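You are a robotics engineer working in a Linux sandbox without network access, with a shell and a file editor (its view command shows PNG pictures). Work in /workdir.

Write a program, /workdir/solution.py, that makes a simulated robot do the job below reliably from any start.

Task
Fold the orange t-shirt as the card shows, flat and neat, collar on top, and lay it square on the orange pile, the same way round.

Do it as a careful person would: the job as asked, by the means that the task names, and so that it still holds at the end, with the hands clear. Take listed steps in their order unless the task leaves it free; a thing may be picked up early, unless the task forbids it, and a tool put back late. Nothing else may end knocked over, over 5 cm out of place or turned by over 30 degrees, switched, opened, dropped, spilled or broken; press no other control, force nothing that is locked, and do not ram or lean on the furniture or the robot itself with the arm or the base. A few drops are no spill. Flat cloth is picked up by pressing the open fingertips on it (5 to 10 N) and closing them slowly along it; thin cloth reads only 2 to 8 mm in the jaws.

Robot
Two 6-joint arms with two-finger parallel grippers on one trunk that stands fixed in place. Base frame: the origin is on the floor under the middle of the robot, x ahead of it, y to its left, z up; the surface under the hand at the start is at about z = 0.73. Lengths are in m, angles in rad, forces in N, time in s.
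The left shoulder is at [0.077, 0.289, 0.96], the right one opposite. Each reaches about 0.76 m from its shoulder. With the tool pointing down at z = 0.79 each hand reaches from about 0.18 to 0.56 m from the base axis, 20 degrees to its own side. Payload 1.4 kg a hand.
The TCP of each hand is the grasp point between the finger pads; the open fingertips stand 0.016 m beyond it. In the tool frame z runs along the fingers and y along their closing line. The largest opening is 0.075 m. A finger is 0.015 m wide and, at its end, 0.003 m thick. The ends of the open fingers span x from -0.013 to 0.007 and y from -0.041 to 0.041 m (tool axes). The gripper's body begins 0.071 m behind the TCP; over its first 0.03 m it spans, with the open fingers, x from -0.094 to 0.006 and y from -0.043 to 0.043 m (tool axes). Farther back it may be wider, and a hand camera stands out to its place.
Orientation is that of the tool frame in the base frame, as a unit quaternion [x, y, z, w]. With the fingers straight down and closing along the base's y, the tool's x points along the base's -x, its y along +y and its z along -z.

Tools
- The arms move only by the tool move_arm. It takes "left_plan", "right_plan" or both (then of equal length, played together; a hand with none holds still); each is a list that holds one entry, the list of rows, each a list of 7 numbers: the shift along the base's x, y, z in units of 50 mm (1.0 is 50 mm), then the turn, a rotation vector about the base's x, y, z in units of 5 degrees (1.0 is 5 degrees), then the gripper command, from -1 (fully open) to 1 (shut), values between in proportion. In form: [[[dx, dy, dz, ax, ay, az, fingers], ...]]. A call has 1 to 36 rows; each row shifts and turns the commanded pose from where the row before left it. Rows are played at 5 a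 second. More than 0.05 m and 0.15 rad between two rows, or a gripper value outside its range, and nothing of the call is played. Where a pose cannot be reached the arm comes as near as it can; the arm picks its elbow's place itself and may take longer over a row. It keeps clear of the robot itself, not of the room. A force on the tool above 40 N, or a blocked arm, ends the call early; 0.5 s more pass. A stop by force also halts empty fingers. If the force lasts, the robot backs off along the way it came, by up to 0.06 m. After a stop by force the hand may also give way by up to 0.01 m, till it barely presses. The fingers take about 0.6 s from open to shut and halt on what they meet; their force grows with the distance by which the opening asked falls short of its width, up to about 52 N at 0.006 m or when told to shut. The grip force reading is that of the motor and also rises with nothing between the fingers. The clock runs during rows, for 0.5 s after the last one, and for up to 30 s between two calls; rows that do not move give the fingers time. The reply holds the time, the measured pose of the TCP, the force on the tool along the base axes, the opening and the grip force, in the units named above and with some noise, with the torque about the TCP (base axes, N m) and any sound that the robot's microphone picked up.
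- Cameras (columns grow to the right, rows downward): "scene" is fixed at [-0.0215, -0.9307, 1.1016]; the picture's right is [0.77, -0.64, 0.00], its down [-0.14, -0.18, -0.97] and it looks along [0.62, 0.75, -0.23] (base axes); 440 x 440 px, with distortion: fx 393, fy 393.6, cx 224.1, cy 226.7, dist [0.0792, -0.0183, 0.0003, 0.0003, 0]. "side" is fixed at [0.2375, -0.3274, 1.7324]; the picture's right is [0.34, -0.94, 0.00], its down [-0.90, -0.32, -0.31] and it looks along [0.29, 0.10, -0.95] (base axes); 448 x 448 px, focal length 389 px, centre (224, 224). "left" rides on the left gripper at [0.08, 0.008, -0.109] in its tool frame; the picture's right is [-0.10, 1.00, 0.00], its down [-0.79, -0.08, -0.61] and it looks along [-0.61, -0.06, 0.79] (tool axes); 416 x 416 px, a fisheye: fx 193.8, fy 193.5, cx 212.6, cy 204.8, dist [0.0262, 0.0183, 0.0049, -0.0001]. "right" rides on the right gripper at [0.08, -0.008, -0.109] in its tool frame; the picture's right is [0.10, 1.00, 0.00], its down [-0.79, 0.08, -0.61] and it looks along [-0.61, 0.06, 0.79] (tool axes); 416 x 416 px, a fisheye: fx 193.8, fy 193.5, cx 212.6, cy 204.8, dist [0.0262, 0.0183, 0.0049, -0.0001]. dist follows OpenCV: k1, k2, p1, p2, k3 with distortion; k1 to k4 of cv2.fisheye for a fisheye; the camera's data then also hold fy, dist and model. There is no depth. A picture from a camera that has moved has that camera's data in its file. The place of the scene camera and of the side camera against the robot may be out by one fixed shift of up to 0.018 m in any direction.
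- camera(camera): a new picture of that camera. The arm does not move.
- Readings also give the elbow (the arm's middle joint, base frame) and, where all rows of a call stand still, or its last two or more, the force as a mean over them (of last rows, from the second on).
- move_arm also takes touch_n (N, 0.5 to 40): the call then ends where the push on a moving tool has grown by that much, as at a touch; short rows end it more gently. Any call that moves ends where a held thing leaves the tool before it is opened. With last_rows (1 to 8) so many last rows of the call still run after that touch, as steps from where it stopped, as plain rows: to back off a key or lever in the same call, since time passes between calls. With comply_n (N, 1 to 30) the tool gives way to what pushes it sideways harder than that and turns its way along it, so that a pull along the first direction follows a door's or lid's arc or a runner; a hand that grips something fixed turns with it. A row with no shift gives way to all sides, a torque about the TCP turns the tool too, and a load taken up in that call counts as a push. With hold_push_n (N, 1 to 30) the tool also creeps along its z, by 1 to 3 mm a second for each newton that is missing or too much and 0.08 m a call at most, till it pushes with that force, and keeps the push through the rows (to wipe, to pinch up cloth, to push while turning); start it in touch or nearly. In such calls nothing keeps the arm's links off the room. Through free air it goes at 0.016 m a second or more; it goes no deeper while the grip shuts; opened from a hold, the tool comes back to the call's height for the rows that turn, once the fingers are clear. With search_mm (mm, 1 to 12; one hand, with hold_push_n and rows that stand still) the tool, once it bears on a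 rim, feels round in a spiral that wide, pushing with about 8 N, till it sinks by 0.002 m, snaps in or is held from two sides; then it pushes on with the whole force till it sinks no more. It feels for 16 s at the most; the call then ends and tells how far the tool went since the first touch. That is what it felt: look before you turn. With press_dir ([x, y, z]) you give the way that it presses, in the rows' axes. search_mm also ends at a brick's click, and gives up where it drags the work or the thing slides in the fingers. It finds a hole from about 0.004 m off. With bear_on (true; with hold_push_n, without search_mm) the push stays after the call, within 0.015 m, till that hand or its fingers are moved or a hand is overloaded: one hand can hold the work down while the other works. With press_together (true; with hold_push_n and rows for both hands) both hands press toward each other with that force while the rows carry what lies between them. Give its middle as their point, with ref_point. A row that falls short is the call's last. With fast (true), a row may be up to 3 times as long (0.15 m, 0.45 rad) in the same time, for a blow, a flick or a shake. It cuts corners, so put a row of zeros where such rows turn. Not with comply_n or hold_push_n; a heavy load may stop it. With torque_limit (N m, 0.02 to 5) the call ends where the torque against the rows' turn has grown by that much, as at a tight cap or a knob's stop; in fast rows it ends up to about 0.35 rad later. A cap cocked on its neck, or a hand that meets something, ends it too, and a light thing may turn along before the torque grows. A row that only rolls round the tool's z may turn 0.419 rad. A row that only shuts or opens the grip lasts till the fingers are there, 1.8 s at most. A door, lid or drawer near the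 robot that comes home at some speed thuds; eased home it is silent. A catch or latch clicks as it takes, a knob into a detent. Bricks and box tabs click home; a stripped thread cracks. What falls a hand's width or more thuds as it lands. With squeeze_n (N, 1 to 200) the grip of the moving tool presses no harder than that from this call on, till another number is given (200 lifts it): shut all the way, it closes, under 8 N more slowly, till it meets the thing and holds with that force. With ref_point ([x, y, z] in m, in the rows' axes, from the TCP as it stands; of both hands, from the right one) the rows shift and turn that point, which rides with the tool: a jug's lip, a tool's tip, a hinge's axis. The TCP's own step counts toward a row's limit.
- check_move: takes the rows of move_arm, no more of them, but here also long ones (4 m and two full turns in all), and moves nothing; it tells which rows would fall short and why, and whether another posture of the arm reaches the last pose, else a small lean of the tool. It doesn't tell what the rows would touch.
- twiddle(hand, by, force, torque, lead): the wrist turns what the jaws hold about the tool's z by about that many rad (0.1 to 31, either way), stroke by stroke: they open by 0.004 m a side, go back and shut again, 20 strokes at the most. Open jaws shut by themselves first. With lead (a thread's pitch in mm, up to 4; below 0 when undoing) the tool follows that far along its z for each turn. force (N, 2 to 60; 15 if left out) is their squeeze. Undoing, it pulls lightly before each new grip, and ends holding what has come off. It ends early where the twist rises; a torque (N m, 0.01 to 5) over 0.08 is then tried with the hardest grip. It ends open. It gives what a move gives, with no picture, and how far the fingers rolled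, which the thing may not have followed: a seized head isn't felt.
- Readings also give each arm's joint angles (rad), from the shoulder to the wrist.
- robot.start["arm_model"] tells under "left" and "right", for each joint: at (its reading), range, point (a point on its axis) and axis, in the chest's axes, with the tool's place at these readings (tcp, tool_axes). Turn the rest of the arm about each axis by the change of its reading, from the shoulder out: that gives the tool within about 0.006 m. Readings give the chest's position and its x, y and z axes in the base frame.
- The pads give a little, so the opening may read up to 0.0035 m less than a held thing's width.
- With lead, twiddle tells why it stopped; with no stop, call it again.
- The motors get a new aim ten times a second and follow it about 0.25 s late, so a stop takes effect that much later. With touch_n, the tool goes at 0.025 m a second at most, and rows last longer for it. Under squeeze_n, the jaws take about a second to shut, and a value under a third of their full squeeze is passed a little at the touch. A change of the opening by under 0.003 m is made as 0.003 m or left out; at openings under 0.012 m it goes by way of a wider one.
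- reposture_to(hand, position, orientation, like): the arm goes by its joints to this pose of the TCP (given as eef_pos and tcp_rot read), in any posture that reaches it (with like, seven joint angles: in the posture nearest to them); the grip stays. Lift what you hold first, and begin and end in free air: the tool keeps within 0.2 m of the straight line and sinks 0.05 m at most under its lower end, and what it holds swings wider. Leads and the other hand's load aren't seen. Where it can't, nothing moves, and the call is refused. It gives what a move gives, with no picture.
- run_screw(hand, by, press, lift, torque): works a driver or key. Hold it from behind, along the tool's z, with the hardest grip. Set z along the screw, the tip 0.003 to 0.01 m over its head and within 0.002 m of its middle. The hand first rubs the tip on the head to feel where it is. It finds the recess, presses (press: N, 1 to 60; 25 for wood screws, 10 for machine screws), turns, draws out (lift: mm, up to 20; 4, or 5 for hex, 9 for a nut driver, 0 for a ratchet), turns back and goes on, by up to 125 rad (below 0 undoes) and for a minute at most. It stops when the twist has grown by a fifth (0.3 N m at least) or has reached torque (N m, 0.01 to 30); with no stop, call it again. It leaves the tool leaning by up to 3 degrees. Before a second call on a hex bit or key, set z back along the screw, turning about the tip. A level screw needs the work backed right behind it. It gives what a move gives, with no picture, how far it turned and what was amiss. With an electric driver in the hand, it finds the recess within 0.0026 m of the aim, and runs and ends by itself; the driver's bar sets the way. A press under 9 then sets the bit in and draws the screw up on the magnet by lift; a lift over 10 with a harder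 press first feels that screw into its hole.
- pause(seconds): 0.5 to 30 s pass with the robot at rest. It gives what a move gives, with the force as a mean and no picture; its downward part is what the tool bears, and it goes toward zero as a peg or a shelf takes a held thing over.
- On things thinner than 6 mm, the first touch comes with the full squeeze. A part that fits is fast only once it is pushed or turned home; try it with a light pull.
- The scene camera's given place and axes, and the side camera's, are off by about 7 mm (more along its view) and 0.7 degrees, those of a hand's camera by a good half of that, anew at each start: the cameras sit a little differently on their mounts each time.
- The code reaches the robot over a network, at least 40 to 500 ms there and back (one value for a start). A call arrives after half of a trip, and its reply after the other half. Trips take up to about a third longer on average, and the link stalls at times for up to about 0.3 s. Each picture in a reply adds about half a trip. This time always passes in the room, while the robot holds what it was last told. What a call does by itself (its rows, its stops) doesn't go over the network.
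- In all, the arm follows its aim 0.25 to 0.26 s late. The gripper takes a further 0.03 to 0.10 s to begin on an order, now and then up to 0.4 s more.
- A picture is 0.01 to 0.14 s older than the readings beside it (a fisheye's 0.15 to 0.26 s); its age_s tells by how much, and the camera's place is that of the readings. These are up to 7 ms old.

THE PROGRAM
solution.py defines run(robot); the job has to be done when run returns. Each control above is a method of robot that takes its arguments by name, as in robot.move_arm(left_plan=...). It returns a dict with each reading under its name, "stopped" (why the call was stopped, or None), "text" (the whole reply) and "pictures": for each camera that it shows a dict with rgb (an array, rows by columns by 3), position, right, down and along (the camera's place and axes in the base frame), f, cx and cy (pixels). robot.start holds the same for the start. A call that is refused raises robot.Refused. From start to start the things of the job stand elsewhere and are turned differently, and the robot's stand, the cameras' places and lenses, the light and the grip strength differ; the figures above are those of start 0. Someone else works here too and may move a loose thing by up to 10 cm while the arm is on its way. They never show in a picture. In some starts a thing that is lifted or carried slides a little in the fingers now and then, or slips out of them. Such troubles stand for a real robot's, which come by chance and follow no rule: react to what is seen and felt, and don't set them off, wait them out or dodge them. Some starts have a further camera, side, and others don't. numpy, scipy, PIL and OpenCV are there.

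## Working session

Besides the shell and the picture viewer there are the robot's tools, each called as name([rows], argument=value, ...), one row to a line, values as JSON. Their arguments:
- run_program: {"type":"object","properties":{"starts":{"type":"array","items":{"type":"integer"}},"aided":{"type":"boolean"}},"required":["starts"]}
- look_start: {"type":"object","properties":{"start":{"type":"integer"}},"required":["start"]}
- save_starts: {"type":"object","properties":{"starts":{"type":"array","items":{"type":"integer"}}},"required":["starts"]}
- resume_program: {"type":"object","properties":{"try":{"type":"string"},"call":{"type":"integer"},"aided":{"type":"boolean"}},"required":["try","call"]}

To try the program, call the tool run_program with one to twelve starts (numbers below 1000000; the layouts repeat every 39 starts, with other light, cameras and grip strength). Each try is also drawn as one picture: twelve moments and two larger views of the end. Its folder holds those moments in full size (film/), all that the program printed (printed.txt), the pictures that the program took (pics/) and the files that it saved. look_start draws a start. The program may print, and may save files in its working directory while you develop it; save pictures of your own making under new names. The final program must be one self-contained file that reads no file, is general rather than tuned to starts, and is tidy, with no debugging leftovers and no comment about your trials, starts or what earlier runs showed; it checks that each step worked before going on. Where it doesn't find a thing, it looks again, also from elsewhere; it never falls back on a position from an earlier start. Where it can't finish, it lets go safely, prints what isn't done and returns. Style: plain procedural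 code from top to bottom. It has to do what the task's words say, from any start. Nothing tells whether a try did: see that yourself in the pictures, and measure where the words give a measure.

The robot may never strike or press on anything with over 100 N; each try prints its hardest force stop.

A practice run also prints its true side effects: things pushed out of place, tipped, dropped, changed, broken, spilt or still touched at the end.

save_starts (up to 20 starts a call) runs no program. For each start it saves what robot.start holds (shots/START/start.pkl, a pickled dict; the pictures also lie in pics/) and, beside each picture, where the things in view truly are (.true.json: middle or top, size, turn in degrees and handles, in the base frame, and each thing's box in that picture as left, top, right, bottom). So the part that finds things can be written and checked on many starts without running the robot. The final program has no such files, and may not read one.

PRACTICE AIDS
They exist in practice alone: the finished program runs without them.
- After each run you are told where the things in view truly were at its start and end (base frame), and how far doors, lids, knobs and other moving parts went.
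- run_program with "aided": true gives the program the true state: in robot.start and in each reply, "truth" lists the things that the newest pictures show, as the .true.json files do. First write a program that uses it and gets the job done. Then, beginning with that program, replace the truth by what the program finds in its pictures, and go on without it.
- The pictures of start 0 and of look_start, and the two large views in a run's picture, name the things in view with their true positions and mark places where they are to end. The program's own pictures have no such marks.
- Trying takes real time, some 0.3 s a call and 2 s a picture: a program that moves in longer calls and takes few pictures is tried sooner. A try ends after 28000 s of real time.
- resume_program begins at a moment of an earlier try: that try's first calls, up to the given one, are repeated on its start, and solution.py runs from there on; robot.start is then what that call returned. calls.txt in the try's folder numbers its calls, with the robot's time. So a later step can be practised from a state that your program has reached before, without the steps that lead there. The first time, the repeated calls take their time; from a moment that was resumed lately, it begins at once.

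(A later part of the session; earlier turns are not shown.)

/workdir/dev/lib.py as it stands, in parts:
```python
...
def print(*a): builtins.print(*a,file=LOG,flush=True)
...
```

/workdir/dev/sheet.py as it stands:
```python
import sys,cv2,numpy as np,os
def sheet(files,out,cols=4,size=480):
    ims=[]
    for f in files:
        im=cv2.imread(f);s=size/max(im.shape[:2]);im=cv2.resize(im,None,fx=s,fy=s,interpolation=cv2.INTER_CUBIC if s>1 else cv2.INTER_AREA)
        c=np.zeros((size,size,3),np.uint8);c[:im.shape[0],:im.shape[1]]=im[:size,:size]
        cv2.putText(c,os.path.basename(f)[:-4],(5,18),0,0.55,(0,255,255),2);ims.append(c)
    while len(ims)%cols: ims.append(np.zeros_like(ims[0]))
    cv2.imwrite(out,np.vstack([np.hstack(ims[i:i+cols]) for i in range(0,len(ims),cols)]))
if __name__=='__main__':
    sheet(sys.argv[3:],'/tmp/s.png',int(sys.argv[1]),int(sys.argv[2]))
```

run_program(starts=[0,39,16,8,47,55,4,6,9,12,14,15], aided=true)

```text
start 0: the program ran to its end; ended at 88 s after 95 calls; force stops 0; side effects: none; picture: runs/007_start0/film.png
truly, at the start (base frame, m): orange t-shirt middle [0.484, -0.05, 0.732], its own corners (two of the hem, then the upper outer ends) [[0.224, 0.132, 0.732], [0.224, -0.232, 0.733], [0.611, -0.325, 0.733], [0.611, 0.224, 0.733]], the middle of its top edge [0.708, -0.05, 0.732], 100% lying open; folded orange t-shirt middle [0.345, -0.417, 0.761], turned -88.0 degrees; folded orange t-shirt middle [0.342, -0.413, 0.74], turned -91.0 degrees
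truly, at the end (base frame, m): orange t-shirt middle [0.478, -0.049, 0.732], its own corners (two of the hem, then the upper outer ends) [[0.224, 0.123, 0.732], [0.224, -0.226, 0.735], [0.606, -0.309, 0.738], [0.599, 0.211, 0.731]], the middle of its top edge [0.695, -0.046, 0.732], 100% lying open; folded orange t-shirt middle [0.345, -0.417, 0.761], turned -88.0 degrees; folded orange t-shirt middle [0.342, -0.413, 0.74], turned -91.0 degrees; small brown beer bottle middle [0.43, 0.503, 0.8], turned -10.0 degrees; small green beer bottle middle [0.517, 0.503, 0.8], turned 60.0 degrees; small brown beer bottle middle [0.43, 0.589, 0.8], turned -50.0 degrees; caddy floor middle [0.31, 0.585, 0.759], turned -90.0 degrees; small green beer bottle middle [0.517, 0.589, 0.8], turned 20.0 degrees

start 39: the program ran to its end; ended at 71 s after 51 calls; force stops 0; side effects: none; picture: runs/007_start39/film.png
truly, at the start (base frame, m): orange t-shirt middle [0.484, -0.05, 0.732], its own corners (two of the hem, then the upper outer ends) [[0.224, 0.132, 0.732], [0.224, -0.232, 0.733], [0.611, -0.325, 0.733], [0.611, 0.224, 0.733]], the middle of its top edge [0.708, -0.05, 0.732], 100% lying open; folded orange t-shirt middle [0.345, -0.417, 0.761], turned -88.0 degrees; folded orange t-shirt middle [0.342, -0.413, 0.74], turned -91.0 degrees
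truly, at the end (base frame, m): orange t-shirt middle [0.484, -0.045, 0.732], its own corners (two of the hem, then the upper outer ends) [[0.227, 0.131, 0.732], [0.233, -0.22, 0.737], [0.621, -0.304, 0.732], [0.613, 0.216, 0.737]], the middle of its top edge [0.7, -0.043, 0.732], 100% lying open; folded orange t-shirt middle [0.345, -0.417, 0.761], turned -88.0 degrees; folded orange t-shirt middle [0.342, -0.413, 0.74], turned -91.0 degrees; small brown beer bottle middle [0.43, 0.503, 0.8], turned -10.0 degrees; small green beer bottle middle [0.517, 0.503, 0.8], turned 60.0 degrees; small brown beer bottle middle [0.43, 0.589, 0.8], turned -50.0 degrees; caddy floor middle [0.31, 0.585, 0.759], turned -90.0 degrees; small green beer bottle middle [0.517, 0.589, 0.8], turned 20.0 degrees

start 16: the program ran to its end; ended at 89 s after 51 calls; force stops 0; side effects: none; picture: runs/007_start16/film.png
truly, at the start (base frame, m): orange t-shirt middle [0.484, -0.05, 0.732], its own corners (two of the hem, then the upper outer ends) [[0.224, 0.132, 0.732], [0.224, -0.232, 0.733], [0.611, -0.325, 0.733], [0.611, 0.224, 0.733]], the middle of its top edge [0.708, -0.05, 0.732], 100% lying open; folded orange t-shirt middle [0.37, -0.428, 0.761], turned -91.0 degrees; folded orange t-shirt middle [0.367, -0.426, 0.74], turned -93.0 degrees
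truly, at the end (base frame, m): orange t-shirt middle [0.51, -0.056, 0.733], its own corners (two of the hem, then the upper outer ends) [[0.284, 0.149, 0.732], [0.251, -0.209, 0.733], [0.605, -0.335, 0.731], [0.645, 0.198, 0.732]], the middle of its top edge [0.716, -0.081, 0.732], 97% lying open; folded orange t-shirt middle [0.37, -0.428, 0.761], turned -91.0 degrees; folded orange t-shirt middle [0.367, -0.426, 0.74], turned -93.0 degrees; small brown beer bottle middle [0.43, 0.503, 0.8], turned -10.0 degrees; small green beer bottle middle [0.517, 0.503, 0.8], turned 60.0 degrees; small brown beer bottle middle [0.43, 0.589, 0.8], turned -50.0 degrees; small green beer bottle middle [0.517, 0.589, 0.8], turned 20.0 degrees

start 8: the program ran to its end; ended at 101 s after 51 calls; force stops 0; side effects: none; picture: runs/007_start8/film.png
truly, at the start (base frame, m): orange t-shirt middle [0.484, 0.05, 0.732], its own corners (two of the hem, then the upper outer ends) [[0.224, 0.232, 0.732], [0.224, -0.132, 0.733], [0.611, -0.224, 0.733], [0.611, 0.324, 0.733]], the middle of its top edge [0.708, 0.05, 0.732], 100% lying open; folded orange t-shirt middle [0.394, -0.347, 0.761], turned -75.0 degrees; folded orange t-shirt middle [0.393, -0.338, 0.74], turned -78.0 degrees
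truly, at the end (base frame, m): orange t-shirt middle [0.48, 0.051, 0.732], its own corners (two of the hem, then the upper outer ends) [[0.226, 0.223, 0.732], [0.23, -0.128, 0.732], [0.61, -0.207, 0.732], [0.602, 0.318, 0.737]], the middle of its top edge [0.698, 0.055, 0.732], 100% lying open; folded orange t-shirt middle [0.394, -0.347, 0.761], turned -75.0 degrees; folded orange t-shirt middle [0.393, -0.338, 0.74], turned -78.0 degrees; small brown beer bottle middle [0.43, 0.603, 0.8], turned -10.0 degrees; small green beer bottle middle [0.517, 0.603, 0.8], turned 60.0 degrees

start 47: the program ran to its end; ended at 70 s after 51 calls; force stops 0; side effects: none; picture: runs/007_start47/film.png
truly, at the start (base frame, m): orange t-shirt middle [0.484, 0.05, 0.732], its own corners (two of the hem, then the upper outer ends) [[0.224, 0.232, 0.732], [0.224, -0.132, 0.733], [0.611, -0.225, 0.733], [0.611, 0.324, 0.733]], the middle of its top edge [0.708, 0.05, 0.732], 100% lying open; folded orange t-shirt middle [0.394, -0.347, 0.761], turned -75.0 degrees; folded orange t-shirt middle [0.393, -0.338, 0.74], turned -78.0 degrees
truly, at the end (base frame, m): orange t-shirt middle [0.477, 0.06, 0.733], its own corners (two of the hem, then the upper outer ends) [[0.22, 0.224, 0.732], [0.227, -0.126, 0.733], [0.616, -0.196, 0.731], [0.593, 0.313, 0.734]], the middle of its top edge [0.691, 0.074, 0.732], 98% lying open; folded orange t-shirt middle [0.394, -0.347, 0.761], turned -75.0 degrees; folded orange t-shirt middle [0.393, -0.338, 0.74], turned -78.0 degrees; small brown beer bottle middle [0.43, 0.603, 0.8], turned -10.0 degrees; small green beer bottle middle [0.517, 0.603, 0.8], turned 60.0 degrees

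start 55: the program ran to its end; ended at 86 s after 51 calls; force stops 1, the hardest at 40 N; side effects: derby tee is still touched; picture: runs/007_start55/film.png
truly, at the start (base frame, m): orange t-shirt middle [0.484, -0.05, 0.732], its own corners (two of the hem, then the upper outer ends) [[0.224, 0.132, 0.732], [0.224, -0.232, 0.733], [0.611, -0.325, 0.733], [0.611, 0.224, 0.733]], the middle of its top edge [0.708, -0.05, 0.732], 100% lying open; folded orange t-shirt middle [0.37, -0.428, 0.761], turned -91.0 degrees; folded orange t-shirt middle [0.367, -0.426, 0.74], turned -93.0 degrees; small brown beer bottle middle [0.43, 0.503, 0.8], turned -10.0 degrees
truly, at the end (base frame, m): orange t-shirt middle [0.495, -0.063, 0.732], its own corners (two of the hem, then the upper outer ends) [[0.247, 0.131, 0.732], [0.241, -0.229, 0.734], [0.616, -0.327, 0.731], [0.635, 0.196, 0.731]], the middle of its top edge [0.714, -0.078, 0.732], 100% lying open; folding card middle [0.773, -0.466, 0.863], turned -87.0 degrees; folded orange t-shirt middle [0.37, -0.428, 0.761], turned -91.0 degrees; folded orange t-shirt middle [0.367, -0.426, 0.74], turned -93.0 degrees; small green beer bottle middle [0.517, 0.503, 0.8], turned 60.0 degrees; small brown beer bottle middle [0.43, 0.503, 0.8], turned -10.0 degrees

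start 4: the program ran to its end; ended at 72 s after 39 calls; force stops 0; side effects: none; picture: runs/007_start4/film.png
truly, at the start (base frame, m): orange t-shirt middle [0.434, 0.0, 0.732], its own corners (two of the hem, then the upper outer ends) [[0.174, 0.182, 0.732], [0.174, -0.182, 0.733], [0.561, -0.275, 0.733], [0.561, 0.274, 0.733]], the middle of its top edge [0.658, 0.0, 0.732], 100% lying open; folded orange t-shirt middle [0.333, -0.378, 0.761], turned -105.0 degrees; folded orange t-shirt middle [0.331, -0.377, 0.74], turned -107.0 degrees; small brown beer bottle middle [0.38, 0.553, 0.8], turned -10.0 degrees; small green beer bottle middle [0.467, 0.553, 0.8], turned 60.0 degrees
truly, at the end (base frame, m): orange t-shirt middle [0.411, 0.055, 0.738], its own corners (two of the hem, then the upper outer ends) [[0.599, 0.216, 0.731], [0.66, -0.08, 0.746], [0.406, -0.062, 0.755], [0.385, 0.127, 0.752]], the middle of its top edge [0.29, 0.043, 0.737], 66% lying open; folded orange t-shirt middle [0.331, -0.377, 0.74], turned -107.0 degrees; folded orange t-shirt middle [0.333, -0.378, 0.761], turned -105.0 degrees; small brown beer bottle middle [0.38, 0.553, 0.8], turned -10.0 degrees

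start 6: the program ran to its end; ended at 73 s after 39 calls; force stops 0; side effects: none; picture: runs/007_start6/film.png
truly, at the start (base frame, m): orange t-shirt middle [0.434, 0.0, 0.732], its own corners (two of the hem, then the upper outer ends) [[0.174, 0.182, 0.732], [0.174, -0.182, 0.733], [0.561, -0.275, 0.733], [0.561, 0.274, 0.733]], the middle of its top edge [0.658, 0.0, 0.732], 100% lying open; folded orange t-shirt middle [0.336, -0.402, 0.761], turned -99.0 degrees; folded orange t-shirt middle [0.334, -0.405, 0.74], turned -102.0 degrees
truly, at the end (base frame, m): orange t-shirt middle [0.401, 0.049, 0.737], its own corners (two of the hem, then the upper outer ends) [[0.631, 0.237, 0.732], [0.635, -0.113, 0.732], [0.366, -0.07, 0.746], [0.363, 0.181, 0.746]], the middle of its top edge [0.313, 0.043, 0.736], 72% lying open; folded orange t-shirt middle [0.336, -0.402, 0.761], turned -99.0 degrees; folded orange t-shirt middle [0.334, -0.405, 0.74], turned -102.0 degrees; small brown beer bottle middle [0.38, 0.553, 0.8], turned -10.0 degrees; small green beer bottle middle [0.467, 0.553, 0.8], turned 60.0 degrees

start 9: the program ran to its end; ended at 58 s after 39 calls; force stops 0; side effects: none; picture: runs/007_start9/film.png
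truly, at the start (base frame, m): orange t-shirt middle [0.434, 0.0, 0.732], its own corners (two of the hem, then the upper outer ends) [[0.174, 0.182, 0.732], [0.174, -0.182, 0.733], [0.561, -0.275, 0.733], [0.561, 0.274, 0.733]], the middle of its top edge [0.658, 0.0, 0.732], 100% lying open; folded orange t-shirt middle [0.391, -0.419, 0.761], turned -77.0 degrees; folded orange t-shirt middle [0.391, -0.409, 0.74], turned -80.0 degrees; small brown beer bottle middle [0.38, 0.553, 0.8], turned -10.0 degrees; small green beer bottle middle [0.467, 0.553, 0.8], turned 60.0 degrees
truly, at the end (base frame, m): orange t-shirt middle [0.425, 0.051, 0.739], its own corners (two of the hem, then the upper outer ends) [[0.648, 0.174, 0.745], [0.662, -0.07, 0.745], [0.412, -0.095, 0.757], [0.403, 0.184, 0.757]], the middle of its top edge [0.301, 0.036, 0.736], 63% lying open; folded orange t-shirt middle [0.391, -0.419, 0.761], turned -77.0 degrees; folded orange t-shirt middle [0.391, -0.409, 0.74], turned -80.0 degrees; small brown beer bottle middle [0.38, 0.553, 0.8], turned -10.0 degrees; small green beer bottle middle [0.467, 0.553, 0.8], turned 60.0 degrees; folding card middle [0.728, -0.427, 0.863], turned -90.0 degrees

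start 12: the program ran to its end; ended at 67 s after 39 calls; force stops 0; side effects: none; picture: runs/007_start12/film.png
truly, at the start (base frame, m): orange t-shirt middle [0.434, 0.0, 0.732], its own corners (two of the hem, then the upper outer ends) [[0.174, 0.182, 0.732], [0.174, -0.182, 0.733], [0.561, -0.275, 0.733], [0.561, 0.274, 0.733]], the middle of its top edge [0.658, 0.0, 0.732], 100% lying open; folded orange t-shirt middle [0.317, -0.372, 0.761], turned -89.0 degrees; folded orange t-shirt middle [0.314, -0.369, 0.74], turned -91.0 degrees; small brown beer bottle middle [0.38, 0.553, 0.8], turned -10.0 degrees; small green beer bottle middle [0.467, 0.553, 0.8], turned 60.0 degrees
truly, at the end (base frame, m): orange t-shirt middle [0.421, 0.042, 0.736], its own corners (two of the hem, then the upper outer ends) [[0.631, 0.227, 0.732], [0.659, -0.114, 0.732], [0.401, -0.09, 0.757], [0.386, 0.186, 0.745]], the middle of its top edge [0.312, 0.029, 0.736], 75% lying open; folded orange t-shirt middle [0.317, -0.372, 0.761], turned -89.0 degrees; folded orange t-shirt middle [0.314, -0.369, 0.74], turned -91.0 degrees; small brown beer bottle middle [0.38, 0.553, 0.8], turned -10.0 degrees; small green beer bottle middle [0.467, 0.553, 0.8], turned 60.0 degrees; folding card middle [0.721, -0.423, 0.863], turned -93.0 degrees

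start 14: the program ran to its end; ended at 52 s after 39 calls; force stops 0; side effects: none; picture: runs/007_start14/film.png
truly, at the start (base frame, m): orange t-shirt middle [0.434, 0.0, 0.732], its own corners (two of the hem, then the upper outer ends) [[0.174, 0.182, 0.732], [0.174, -0.182, 0.733], [0.561, -0.275, 0.733], [0.561, 0.274, 0.733]], the middle of its top edge [0.658, 0.0, 0.732], 100% lying open; folded orange t-shirt middle [0.33, -0.386, 0.761], turned -75.0 degrees; folded orange t-shirt middle [0.329, -0.377, 0.74], turned -77.0 degrees
truly, at the end (base frame, m): orange t-shirt middle [0.423, 0.046, 0.737], its own corners (two of the hem, then the upper outer ends) [[0.643, 0.232, 0.732], [0.665, -0.107, 0.734], [0.402, -0.069, 0.743], [0.387, 0.129, 0.751]], the middle of its top edge [0.315, 0.044, 0.745], 70% lying open; folded orange t-shirt middle [0.33, -0.386, 0.761], turned -75.0 degrees; folded orange t-shirt middle [0.329, -0.377, 0.74], turned -77.0 degrees; small brown beer bottle middle [0.38, 0.553, 0.8], turned -10.0 degrees; small green beer bottle middle [0.467, 0.553, 0.8], turned 60.0 degrees; folding card middle [0.714, -0.42, 0.863], turned -89.0 degrees

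start 15: the program ran to its end; ended at 50 s after 39 calls; force stops 0; side effects: none; picture: runs/007_start15/film.png
truly, at the start (base frame, m): orange t-shirt middle [0.434, 0.0, 0.732], its own corners (two of the hem, then the upper outer ends) [[0.174, 0.182, 0.732], [0.174, -0.182, 0.733], [0.561, -0.275, 0.733], [0.561, 0.274, 0.733]], the middle of its top edge [0.658, 0.0, 0.732], 100% lying open; folded orange t-shirt middle [0.317, -0.371, 0.761], turned -85.0 degrees; folded orange t-shirt middle [0.317, -0.365, 0.74], turned -88.0 degrees; small brown beer bottle middle [0.38, 0.553, 0.8], turned -10.0 degrees; small green beer bottle middle [0.467, 0.553, 0.8], turned 60.0 degrees
truly, at the end (base frame, m): orange t-shirt middle [0.469, 0.046, 0.741], its own corners (two of the hem, then the upper outer ends) [[0.662, 0.218, 0.732], [0.623, -0.064, 0.738], [0.447, -0.132, 0.747], [0.421, 0.199, 0.731]], the middle of its top edge [0.376, 0.039, 0.739], 57% lying open; folded orange t-shirt middle [0.317, -0.371, 0.761], turned -85.0 degrees; folded orange t-shirt middle [0.317, -0.365, 0.74], turned -88.0 degrees; small brown beer bottle middle [0.38, 0.553, 0.8], turned -10.0 degrees; small green beer bottle middle [0.467, 0.553, 0.8], turned 60.0 degrees
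```

```bash
cd /workdir/runs; ls 007_start4; for i in 0 39 16 8 47 55 4 6 9 12 14 15; do echo == $i $(grep -o 't=[0-9.]* w=[0-9]*' 007_start$i/log.txt | tail -1); grep -E 'PINCH|LIFT|refused' 007_start$i/log.txt | sed 's/array//g' | cut -c1-170; done; python3 ../dev/sheet.py 3 620 007_start{4,6,9,12,14,15}/v*_end.jpg
```

```text
calls.txt
film
film.png
log.txt
pics
printed.txt
solution.py
v01_start.jpg
v02_hang_scene.jpg
v03_hang_side.jpg
v04_laid_scene.jpg
v05_laid_side.jpg
v06_end.jpg
v07_end_side.jpg
== 0 t=86.9 w=354
PINCH pos 0.008 0.035 [('left', ([-0.0097, -0.0067]), 0.0043), ('right', ([-0.0112,  0.0074]), 0.0043)]
LIFT hem [0.0043, 0.0043]
PINCH pos 0.008 0.035 [('left', ([0.0046, 0.0008]), 0.0024), ('right', ([ 0.0043, -0.0007]), 0.0016)]
LIFT sleeve [0.0024, 0.0016]
PINCH pos 0.008 0.035 [('left', ([ 0.0078, -0.0042]), 0.0), ('right', ([0.0068, 0.0037]), 0.0)]
LIFT shoulder [0.0, 0.0]
== 39 t=70.3 w=367
PINCH pos 0.015 0.035 [('left', ([-0.0092, -0.0084]), 0.0056), ('right', ([-0.0137,  0.007 ]), 0.0049)]
LIFT hem [0.0032, 0.0028]
PINCH pos 0.015 0.035 [('left', ([ 0.0098, -0.0035]), 0.0018), ('right', ([0.0109, 0.0019]), 0.0)]
LIFT sleeve [0.0018, 0.0]
PINCH pos 0.015 0.035 [('left', ([ 0.0142, -0.0048]), 0.0028), ('right', ([0.0118, 0.0056]), 0.0035)]
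LIFT shoulder [0.0028, 0.0035]
== 16 t=88.3 w=431
PINCH push 0 0.035 [('left', ([ 0.0084, -0.0142]), 0.0), ('right', ([-0.005 ,  0.0032]), 0.0029)]
LIFT hem [0.0, 0.0029]
PINCH push 0 0.035 [('left', ([ 0.0231, -0.0072]), 0.0), ('right', ([0.0096, 0.0011]), 0.0026)]
LIFT sleeve [0.0, 0.0026]
PINCH push 0 0.035 [('left', ([ 0.0148, -0.0034]), 0.0), ('right', ([0.0209, 0.003 ]), 0.0024)]
LIFT shoulder [0.0, 0.0024]
== 8 t=99.4 w=442
PINCH pos 0.012 0.045 [('left', ([-0.0131, -0.0088]), 0.0031), ('right', ([-0.0086,  0.0148]), 0.0031)]
LIFT hem [0.0031, 0.0031]
PINCH pos 0.012 0.045 [('left', ([ 0.0054, -0.0041]), 0.0022), ('right', ([0.0094, 0.0047]), 0.0022)]
LIFT sleeve [0.002, 0.0022]
PINCH pos 0.012 0.045 [('left', ([ 0.0081, -0.0038]), 0.0), ('right', ([0.0071, 0.0017]), 0.0)]
LIFT shoulder [0.0, 0.0]
== 47 t=69.8 w=311
PINCH pos 0.012 0.05 [('left', ([-0.0155, -0.0065]), 0.0035), ('right', ([-0.0093,  0.0094]), 0.003)]
LIFT hem [0.0035, 0.003]
PINCH pos 0.012 0.05 [('left', ([ 0.0063, -0.0036]), 0.0027), ('right', ([0.0098, 0.005 ]), 0.0027)]
LIFT sleeve [0.0027, 0.0024]
PINCH pos 0.012 0.05 [('left', ([ 0.0089, -0.0032]), 0.0), ('right', ([0.0091, 0.0025]), 0.0)]
LIFT shoulder [0.0, 0.0]
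== 55 t=84.2 w=361
PINCH pos 0.012 0.025 [('left', ([ 0.0022, -0.0059]), 0.0), ('right', ([-0.0112,  0.0059]), 0.002)]
LIFT hem [0.0, 0.002]
PINCH pos 0.012 0.025 [('left', ([ 0.0238, -0.0063]), 0.0), ('right', ([ 0.0055, -0.0011]), 0.0)]
LIFT sleeve [0.0, 0.0]
PINCH pos 0.012 0.025 [('left', ([ 0.0127, -0.0042]), 0.0), ('right', ([ 0.0094, -0.0003]), 0.0008)]
LIFT shoulder [0.0, 0.0008]
== 4 t=70.5 w=318
PINCH pos 0.012 0.035 [('left', ([ 0.0082, -0.0082]), 0.0025), ('right', ([0.0117, 0.0092]), 0.0022)]
== 6 t=71.3 w=363
PINCH pos 0.012 0.035 [('left', ([ 0.0154, -0.0104]), 0.0029), ('right', ([0.015 , 0.0087]), 0.0023)]
== 9 t=56.5 w=252
PINCH pos 0.012 0.035 [('left', ([ 0.0096, -0.0085]), 0.0026), ('right', ([0.0118, 0.0056]), 0.0026)]
== 12 t=65.3 w=285
PINCH pos 0.012 0.035 [('left', ([ 0.0124, -0.0097]), 0.0029), ('right', ([0.0118, 0.0073]), 0.0026)]
== 14 t=51.6 w=256
PINCH pos 0.012 0.035 [('left', ([ 0.0094, -0.0072]), 0.0042), ('right', ([0.0109, 0.0083]), 0.0042)]
== 15 t=49.8 w=235
PINCH pos 0.012 0.035 [('left', ([ 0.0105, -0.006 ]), 0.0032), ('right', ([0.0088, 0.0076]), 0.0019)]
```

View /tmp/s.png

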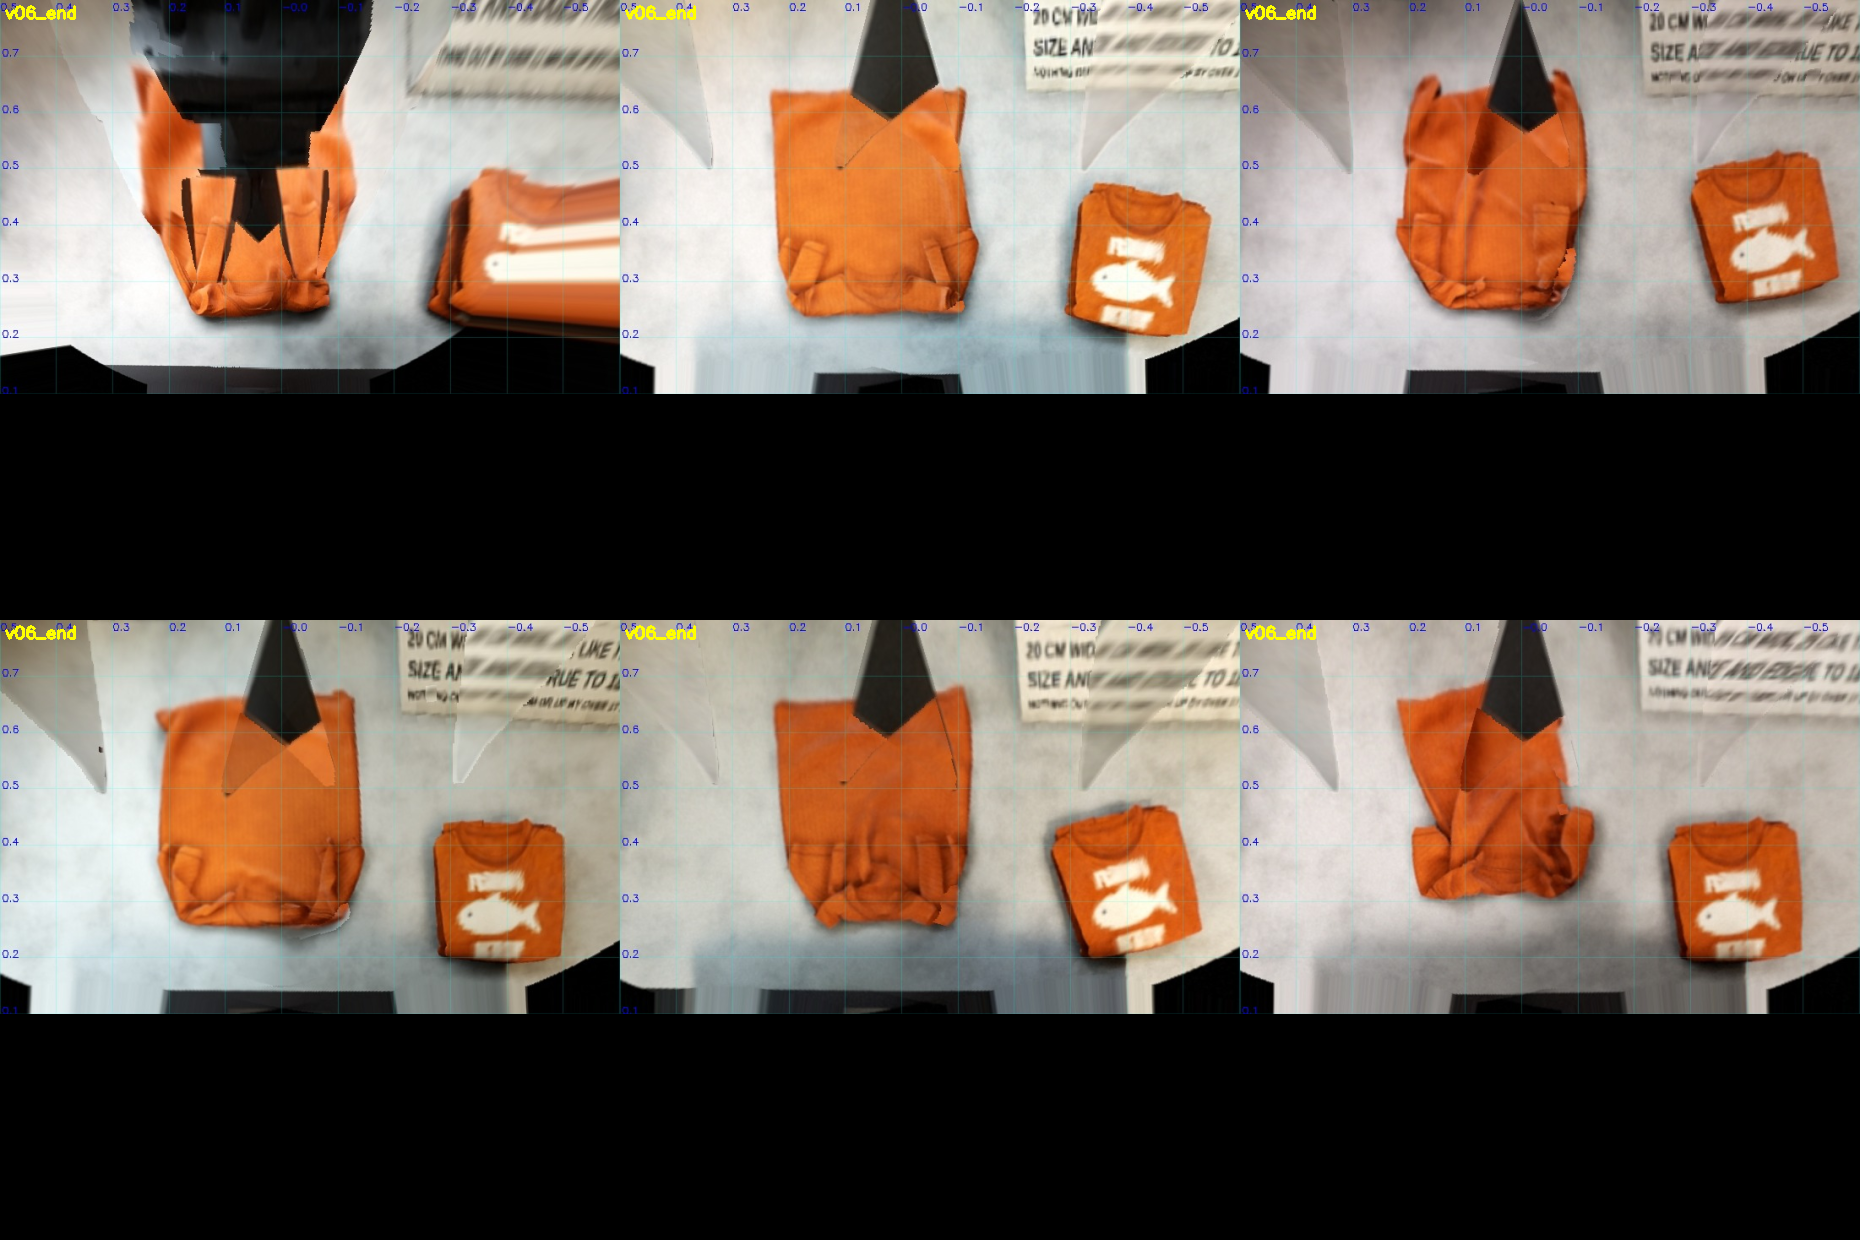

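```bash
cd /workdir/runs; grep -v truth 007_start6/log.txt | cut -c1-250 | tail -22; grep CHK 007_start0/log.txt | head -3 | cut -c1-330; python3 ../dev/sheet.py 4 440 007_start{4,6}/v0[2-5]*.jpg 007_start12/v0[2-5]*.jpg
```

```text
  t=1.7 w=1 l [0.3393 0.1731 0.9915] off[ 0 -3  9] F[-2  0 -2] w0.0750 r [ 0.3376 -0.1679  1.0008] off[ 3 -2 -1] F[-5 -2 -4] w0.0750 
  t=6.8 w=8 l [0.3309 0.1643 0.8683] off[-1 -4  2] F[ 4 -2  0] w0.0750 r [ 0.3275 -0.1615  0.8661] off[2 1 4] F[3 2 0] w0.0750 
  t=10.4 w=14 l [0.4395 0.2434 0.8837] off[ 1 -3 -4] F[-7  1 -1] w0.0750 r [ 0.4378 -0.2366  0.8823] off[ 2 -3 -2] F[-6 -1 -2] w0.0750 
  t=13.9 w=19 l [0.579  0.1297 0.8708] off[  1   0 -11] F[-1  1  0] w0.0750 r [ 0.5809 -0.1305  0.8741] off[ -1   1 -14] F[ 1 -1  2] w0.0750 
  t=17.5 w=24 l [0.58   0.1675 1.0675] off[ 0  2 12] F[-1  0 -3] w0.0750 r [ 0.5818 -0.1643  1.0678] off[-2 -6 12] F[-2  0 -3] w0.0750 
  t=21.4 w=29 l [0.4254 0.1652 0.8565] off[ 4 -5  3] F[2 0 1] w0.0750 r [ 0.4283 -0.16    0.8583] off[2 0 2] F[3 2 1] w0.0750 
  t=25.0 w=34 l [0.3128 0.1165 0.8362] off[-3  3  4] F[ 3 -2  1] w0.0750 r [ 0.3149 -0.1184  0.8363] off[-5 -1  4] F[4 2 0] w0.0750 
  t=27.8 w=38 l [0.3609 0.2505 0.9394] off[ 0 10 10] F[-5  2 -1] w0.0750 r [ 0.3599 -0.2506  0.9391] off[ 1 -9 10] F[-5  0 -1] w0.0750  left hand out of reach, approached as far as the arm can: row 5 (row 5: joint 4 at its end (1 is at the shoulder);
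survey [ 0.1711 -0.0048  0.0028] 0.7307588 [1.  0.8 1.3 0.9 1.  1.  1.7 1.8 0.9 0.7 1.2 1.5 1.4 1.2 3.7 0.8] [-0.0107 -0.0515  0.0283 -0.0022 -0.0285  0.0069  0.0018 -0.002   0.0094  0.0073  0.0004 -0.0023  0.0011 -0.0002 -0.0037  0.0005  0.0032 -0.0
  t=34.6 w=48 l [0.6123 0.1301 0.753 ] off[ 4 11 -5] F[ 0 -1  0] w0.0351 r [ 0.6151 -0.1397  0.757 ] off[ 2 -8 -8] F[0 0 2] w0.0352 
  t=35.9 w=51 l [0.6163 0.1345 0.7421] off[ 5 18  1] F[-9  2  1] w0.0351 r [ 0.614  -0.1441  0.7365] off[  6 -13   3] F[-8 -2  1] w0.0352 
  t=37.2 w=61 l [0.6232 0.1331 0.7346] off[ -2  19 -18] F[-9  2  6] w0.0351 r [ 0.6262 -0.1415  0.7333] off[ -6 -15 -20] F[-10  -2   6] w0.0352 
  t=51.0 w=242 l [0.632  0.131  0.7352] off[-10  21 -19] F[-1 -1  5] w0.0029 r [ 0.6324 -0.1398  0.7335] off[-12 -17 -20] F[-5 -1  5] w0.0023 
PINCH pos 0.012 0.035 [('left', array([ 0.0154, -0.0104]), 0.0029), ('right', array([0.015 , 0.0087]), 0.0023)]
  t=55.2 w=275 l [0.6887 0.1595 1.1897] off[11 13 15] F[-6  1 -5] w0.0027 r [ 0.6884 -0.0913  1.2158] off[ 11 -11  -9] F[-1  0  1] w0.0023 
  t=61.1 w=315 l [0.2707 0.1637 0.7468] off[0 8 5] F[1 0 2] w0.0027 r [ 0.2734 -0.0924  0.7525] off[-3 -9  0] F[1 0 2] w0.0022 
  t=68.9 w=358 l [0.2714 0.1552 0.8098] off[ 0  8 17] F[ 0  0 -1] w0.0296 r [ 0.2749 -0.0822  0.8157] off[-1 -9 17] F[ 0 -1 -2] w0.0302 
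  t=71.3 w=363 l [0.3528 0.2337 0.9695] off[ 8  7 10] F[-4  0 -3] w0.0746 r [ 0.3587 -0.2265  0.9694] off[  2 -13  11] F[-6 -1 -2] w0.0750 
CHK 0.12 0 0 0 left hand would fall short: row 27, 28, 29 (row 27: the arm would meet the robot's body; short by 0.009 m and 0.0 rad; no clear posture reaches the last pose from here)
CHK 0.12 0 -15 0 left hand would fall short: row 28, 29 (row 28: the arm would meet the robot's body; short by 0.005 m and 0.0 rad; no clear posture reaches the last pose from here; it does with the tool turned by [0.0, 0.524, 0.0] rad about the base axes)
CHK 0.12 0 -30 0 left hand would fall short: row 1, 2, 3, 4 (row 1: joint 4 at its end (1 is at the shoulder); short by 0.051 m and 0.105 rad; another posture of the arm reaches the last pose)
```

View /tmp/s.png

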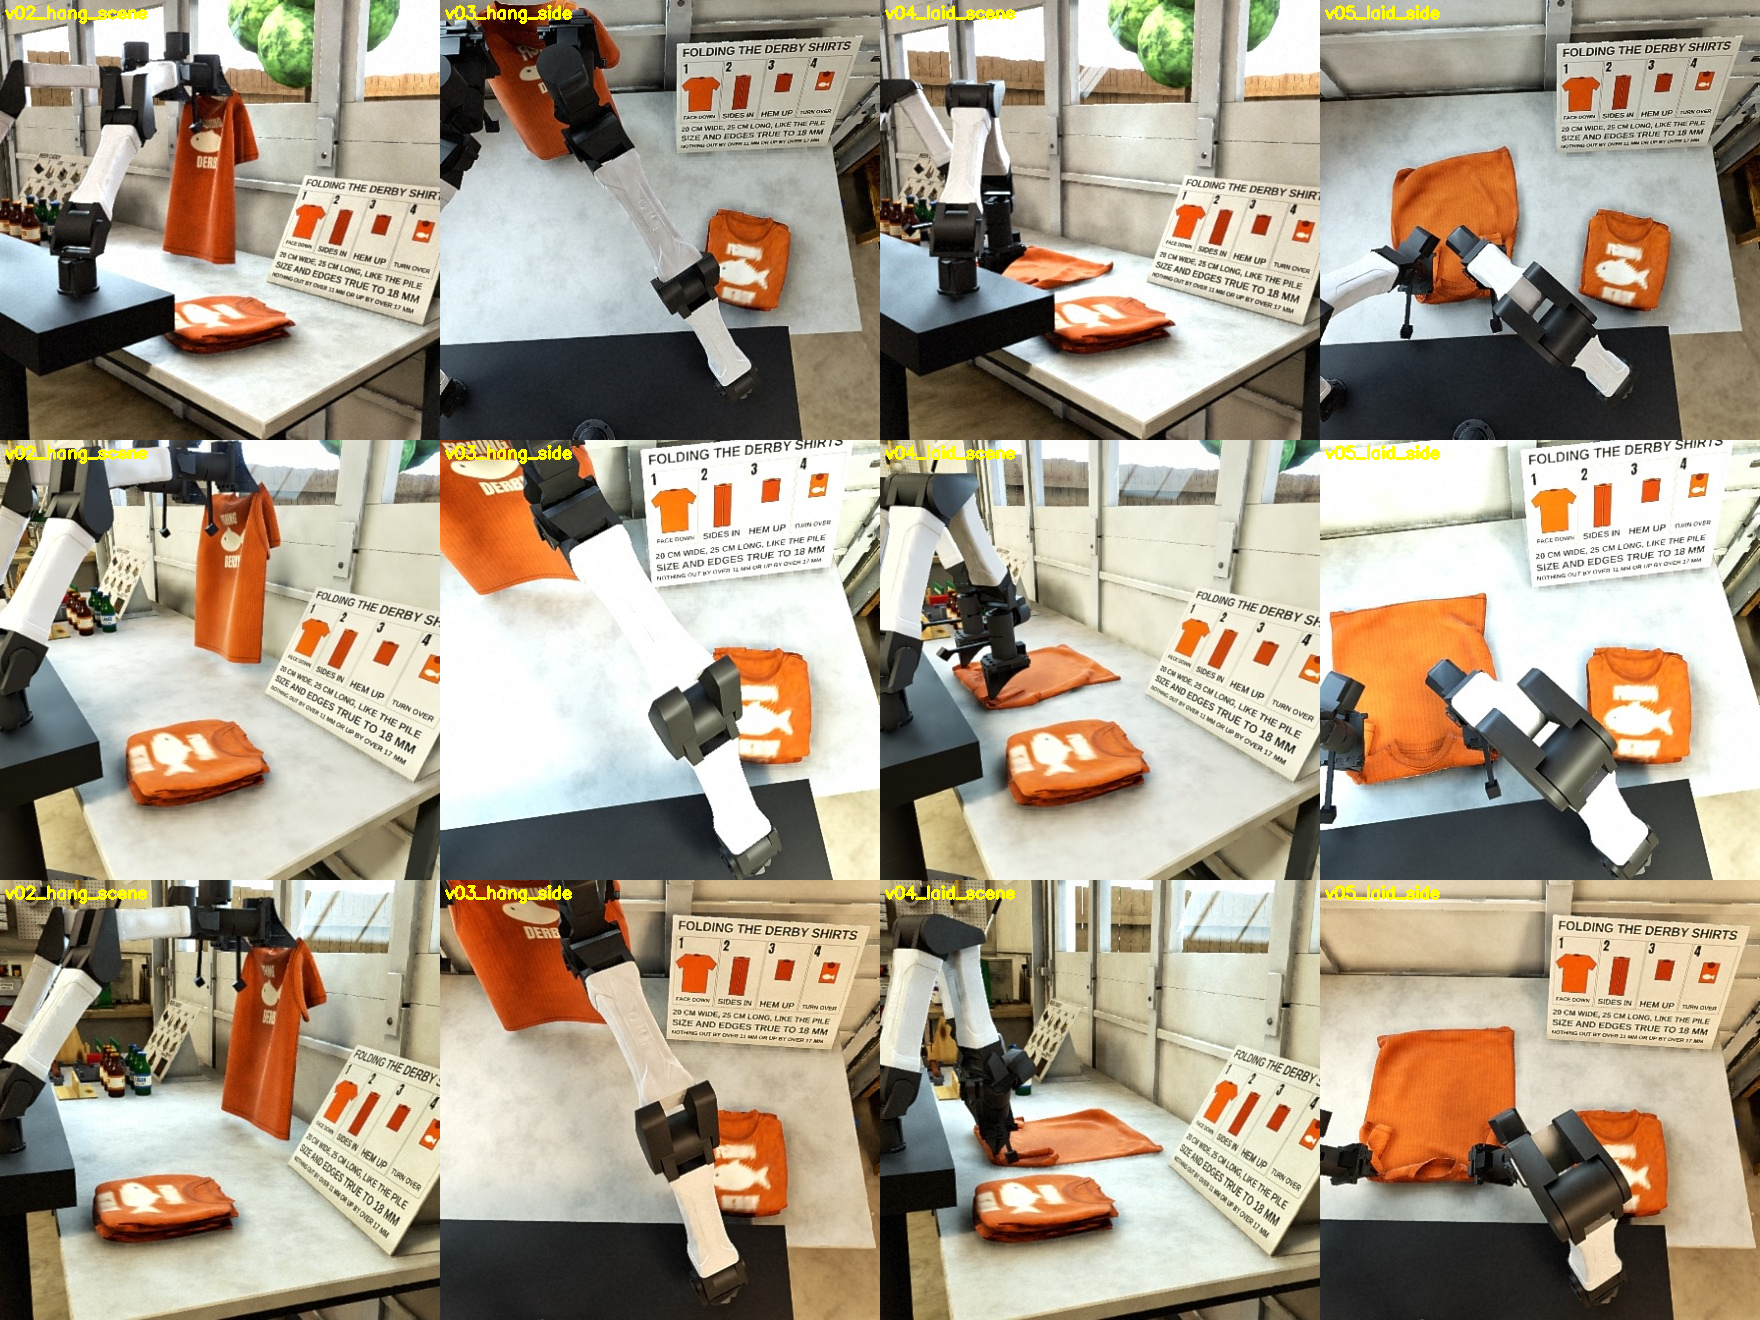

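```bash
cd /workdir/runs; python3 - <<'E'
import re
for l in open('007_start0/log.txt'):
    if l.startswith('CHK'):
        a=l.split()[1:5];m=re.search(r'row ([\d, ]+) \(row (\d+): ([^;]*);',l)
        if m:
            rows=[int(x) for x in m.group(1).split(',')];k=29
            while k in rows:k-=1
            print(a,'min x %.2f'%(0.42-0.01*(k-1)),'first',rows[0],m.group(3)[:22],end=' | ')
        else: print(a,'ok',end=' | ')
        print()
E
grep -v truth 007_start55/log.txt | cut -c1-220 | sed -n 10,18p
```

```text
['0.12', '0', '0', '0'] min x 0.17 first 27 the arm would meet the | 
['0.12', '0', '-15', '0'] min x 0.16 first 28 the arm would meet the | 
['0.12', '0', '-30', '0'] min x 0.14 first 1 joint 4 at its end (1  | 
['0.12', '0', '-40', '0'] min x 0.14 first 1 joint 4 at its end (1  | 
['0.12', '0', '20', '0'] min x 0.31 first 13 the arm would meet the | 
['0.12', '0', '40', '0'] min x 0.33 first 11 the arm would meet the | 
['0.12', '-100', '0', '0'] min x 0.24 first 20 the arm would meet the | 
['0.12', '-100', '-20', '0'] min x 0.22 first 22 the arm would meet the | 
['0.12', '-100', '30', '-90'] min x 0.24 first 20 the arm would meet the | 
['0.12', '-100', '50', '-90'] min x 0.24 first 20 the arm would meet the | 
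['0.12', '-60', '0', '0'] min x 0.22 first 22 the arm would meet the | 
['0.12', '-60', '-20', '0'] min x 0.20 first 24 the arm would meet the | 
['0.12', '-60', '30', '-90'] min x 0.22 first 22 the arm would meet the | 
['0.12', '-60', '50', '-90'] min x 0.22 first 22 the arm would meet the | 
['0.12', '60', '0', '0'] min x 0.22 first 22 the arm would meet the | 
['0.12', '60', '-20', '0'] min x 0.20 first 24 the arm would meet the | 
['0.12', '60', '30', '-90'] min x 0.22 first 22 the arm would meet the | 
['0.12', '60', '50', '-90'] min x 0.20 first 24 the arm would meet the | 
['0.12', '90', '0', '0'] min x 0.31 first 13 joint 6 at its end (1  | 
['0.12', '90', '-20', '0'] min x 0.23 first 21 joint 6 at its end (1  | 
['0.12', '90', '30', '-90'] min x 0.23 first 21 the arm would meet the | 
['0.12', '90', '50', '-90'] min x 0.23 first 21 the arm would meet the | 
['0.22', '0', '0', '0'] min x 0.20 first 24 the arm would meet the | 
['0.22', '0', '-15', '0'] min x 0.16 first 28 the arm would meet the | 
['0.22', '0', '-30', '0'] min x 0.14 first 1 joint 4 at its end (1  | 
['0.22', '0', '-40', '0'] min x 0.14 first 1 joint 4 at its end (1  | 
['0.22', '0', '20', '0'] min x 0.31 first 13 the arm would meet the | 
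['0.22', '0', '40', '0'] min x 0.33 first 11 the arm would meet the | 
['0.22', '-100', '0', '0'] min x 0.24 first 20 the arm would meet the | 
['0.22', '-100', '-20', '0'] min x 0.22 first 22 the arm would meet the | 
['0.22', '-100', '30', '-90'] min x 0.24 first 20 the arm would meet the | 
['0.22', '-100', '50', '-90'] min x 0.24 first 20 the arm would meet the | 
['0.22', '-60', '0', '0'] min x 0.22 first 22 the arm would meet the | 
['0.22', '-60', '-20', '0'] min x 0.20 first 24 the arm would meet the | 
['0.22', '-60', '30', '-90'] min x 0.22 first 22 the arm would meet the | 
['0.22', '-60', '50', '-90'] min x 0.22 first 22 the arm would meet the | 
['0.22', '60', '0', '0'] min x 0.22 first 22 the arm would meet the | 
['0.22', '60', '-20', '0'] min x 0.20 first 24 the arm would meet the | 
['0.22', '60', '30', '-90'] min x 0.22 first 22 the arm would meet the | 
['0.22', '60', '50', '-90'] min x 0.20 first 24 the arm would meet the | 
['0.22', '90', '0', '0'] min x 0.23 first 21 the arm would meet the | 
['0.22', '90', '-20', '0'] min x 0.20 first 24 the arm would meet the | 
['0.22', '90', '30', '-90'] min x 0.23 first 21 the arm would meet the | 
['0.22', '90', '50', '-90'] min x 0.23 first 21 the arm would meet the | 
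  t=36.7 w=52 l [0.2249 0.0831 0.7433] off[ 4 15  5] F[1 0 1] w0.0244 r [ 0.2339 -0.2293  0.7449] off[ 1 -7  3] F[1 0 1] w0.0251 
  t=38.0 w=57 l [0.2344 0.0914 0.7439] off[-1 21  9] F[-2 -1  0] w0.0244 r [ 0.2359 -0.2331  0.7449] off[ 1 -9  6] F[-2  1  2] w0.0251 
  t=39.4 w=64 l [0.2304 0.0943 0.7205] off[ 6 15  4] F[0 0 2] w0.0244 r [ 0.2277 -0.2328  0.7364] off[  8  -9 -12] F[ 0 -1 15] w0.0251 
  t=42.8 w=99 l [0.2318 0.0916 0.7197] off[ 5 18  5] F[-1  1  2] w0.0000 r [ 0.2239 -0.2296  0.7366] off[ 12 -12 -12] F[ 1  0 12] w0.0020 
PINCH pos 0.012 0.025 [('left', array([ 0.0022, -0.0059]), 0.0), ('right', array([-0.0112,  0.0059]), 0.002)]
  t=44.6 w=117 l [0.2232 0.0855 0.7664] off[ 8 11 18] F[-1  0 -1] w0.0000 r [ 0.2294 -0.2274  0.7733] off[ 6 -8 12] F[ 0  0 -1] w0.0020 
LIFT hem [0.0, 0.002]
  t=48.5 w=150 l [0.2267 0.0839 0.8052] off[ 5 12 24] F[ 0  1 -2] w0.0250 r [ 0.2307 -0.2261  0.8138] off[ 4 -9 16] F[ 0  0 -1] w0.0250 
  t=51.8 w=160 l [0.5767 0.1815 0.7405] off[17 14  8] F[0 0 6] w0.0250 r [ 0.6016 -0.3066  0.7523] off[  0 -15  -4] F[0 1 1] w0.0250 
```

```bash
cd /workdir/runs; for i in 0 39 16 8 47 55 4 6 9 12 14 15; do grep -A1 survey 007_start$i/log.txt | head -1| sed 's/  */ /g' | cut -c1-130; done; grep survey 007_start55/log.txt; grep survey 007_start16/log.txt; python3 ../dev/sheet.py 4 440 007_start55/pics/0{02,03,05,08,11,14,17,20}*.png
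```

```text
survey [ 0.2227 -0.0577 0.008 ] 0.636645 [1.6 1.1 1.2 0.9 1.4 0.7 1.7 1.6 1.2 0.8 1. 1.3 1.7 1.6 0.9 0.8] [-0.0058 -0.0435 0.053 0
survey [ 0.2246 -0.057 0.01 ] 0.63717353 [1.3 1.1 1.6 0.9 1.1 0.6 1.4 1.6 1.5 0.7 2.3 1.3 1.2 1.2 7.1 9.4] [ 0.0064 -0.0671 0.0594
survey [ 0.2256 -0.0704 0.0091] 0.62979156 [ 4.4 0.7 1.5 1. 4.9 0.9 1.8 1.7 0.9 0.8 7.5 1.3 7.7 1. 14.8 1. ] [ 0.016 -0.2598 -0.08
survey [ 0.2231 0.0478 -0.006 ] 0.64993995 [0.9 2.1 1.3 0.9 1.2 0.7 1.7 1.7 1.1 1. 1.3 1.4 1.5 1.3 0.7 1.1] [-0.0051 -0.0377 0.024
survey [ 0.2227 0.0473 -0.0063] 0.74686545 [1.1 1.7 1.3 0.9 1.2 0.5 1.7 1.7 1.1 1.2 0.7 1.4 1.3 1.3 0.6 1. ] [-0.0036 -0.0472 0.04
survey [ 0.2223 -0.0691 0.0167] 0.6409285 [8.1 0.6 1.3 0.8 8.1 0.6 1.7 1.5 9.4 0.7 9. 1.3 1.6 1.3 7.5 0.9] [-0.0002 -0.2247 -0.046
survey [ 0.1718 0.0013 -0.0076] 0.78026944 [0.9 0.7 1.3 0.7 0.9 0.9 1.5 1.7 0.8 0.6 1.1 1.6 1.1 1. 0.6 0.9] [-0.0077 -0.0265 0.017
survey [ 0.1711 -0.0048 0.0028] 0.7307588 [1. 0.8 1.3 0.9 1. 1. 1.7 1.8 0.9 0.7 1.2 1.5 1.4 1.2 3.7 0.8] [-0.0107 -0.0515 0.0283 -
survey [ 0.1712 0.0007 -0.0013] 0.7585777 [1.2 1.3 1.2 0.9 1.6 0.7 1.6 1.6 0.8 0.7 1. 1.9 1.3 1.2 3.9 0.8] [-0.0075 -0.0298 0.0382
survey [ 0.1703 -0.0026 -0.0021] 0.7655201 [1.4 1.5 1.4 0.8 1.7 0.7 1.7 1.7 1.1 0.6 1.7 1.4 1.5 1.1 1.2 0.6] [-0.0079 -0.0305 0.02
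survey [ 0.1735 -0.001 -0.0059] 0.7286582 [ 1. 0.8 1.3 0.8 1.2 0.9 1.7 1.7 1.3 0.7 1.7 1.4 1.4 1.9 10.1 2.8] [-0.0036 -0.0583 0.05
survey [ 0.1711 -0.0018 0.0012] 0.7867682 [1.1 0.8 1.3 1. 1. 0.8 1.7 1.6 1.4 0.5 1.8 1.6 2.6 1.9 8.5 6.6] [-0.0113 -0.0348 0.0535 
survey [ 0.2223 -0.0691  0.0167] 0.6409285 [8.1 0.6 1.3 0.8 8.1 0.6 1.7 1.5 9.4 0.7 9.  1.3 1.6 1.3 7.5 0.9] [-0.0002 -0.2247 -0.0461  0.2131  0.1016 -0.0566  0.0078 -0.0014  0.0179  0.0114 -0.0011  0.0179 -0.0044  0.0043  0.0017 -0.0038 -0.0034 -0.006  -0.0012] [ 0.0198 -0.0405  0.0304 -0.0001 -0.0172  0.0507  0.002  -0.0036  0.0099  0.0107  0.0011 -0.0179  0.0019  0.0014  0.0032 -0.0001  0.0077 -0.0047  0.0013]
survey [ 0.2256 -0.0704  0.0091] 0.62979156 [ 4.4  0.7  1.5  1.   4.9  0.9  1.8  1.7  0.9  0.8  7.5  1.3  7.7  1.  14.8  1. ] [ 0.016  -0.2598 -0.0881  0.2242  0.1342 -0.0547  0.0018  0.0004  0.0283  0.0113 -0.0023  0.0205 -0.0292 -0.0001  0.0022 -0.0006  0.0029 -0.0063  0.    ] [ 0.0138 -0.0227  0.0192  0.0037 -0.0223  0.0491  0.0016 -0.0049  0.0098  0.0096  0.0023 -0.0205  0.003   0.0058  0.0026 -0.0033  0.0002 -0.0091  0.0005][ WARN:0@0.029] global loadsave.cpp:275 findDecoder imread_('007_start55/pics/005*.png'): can't open/read file: check file path/integrity
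Traceback (most recent call last):
  File "/workdir/runs/../dev/sheet.py", line 11, in <module>
    sheet(sys.argv[3:],'/tmp/s.png',int(sys.argv[1]),int(sys.argv[2]))
    ~~~~~^^^^^^^^^^^^^^^^^^^^^^^^^^^^^^^^^^^^^^^^^^^^^^^^^^^^^^^^^^^^^
  File "/workdir/runs/../dev/sheet.py", line 5, in sheet
    im=cv2.imread(f);s=size/max(im.shape[:2]);im=cv2.resize(im,None,fx=s,fy=s,interpolation=cv2.INTER_CUBIC if s>1 else cv2.INTER_AREA)
                                ^^^^^^^^
AttributeError: 'NoneType' object has no attribute 'shape'
```

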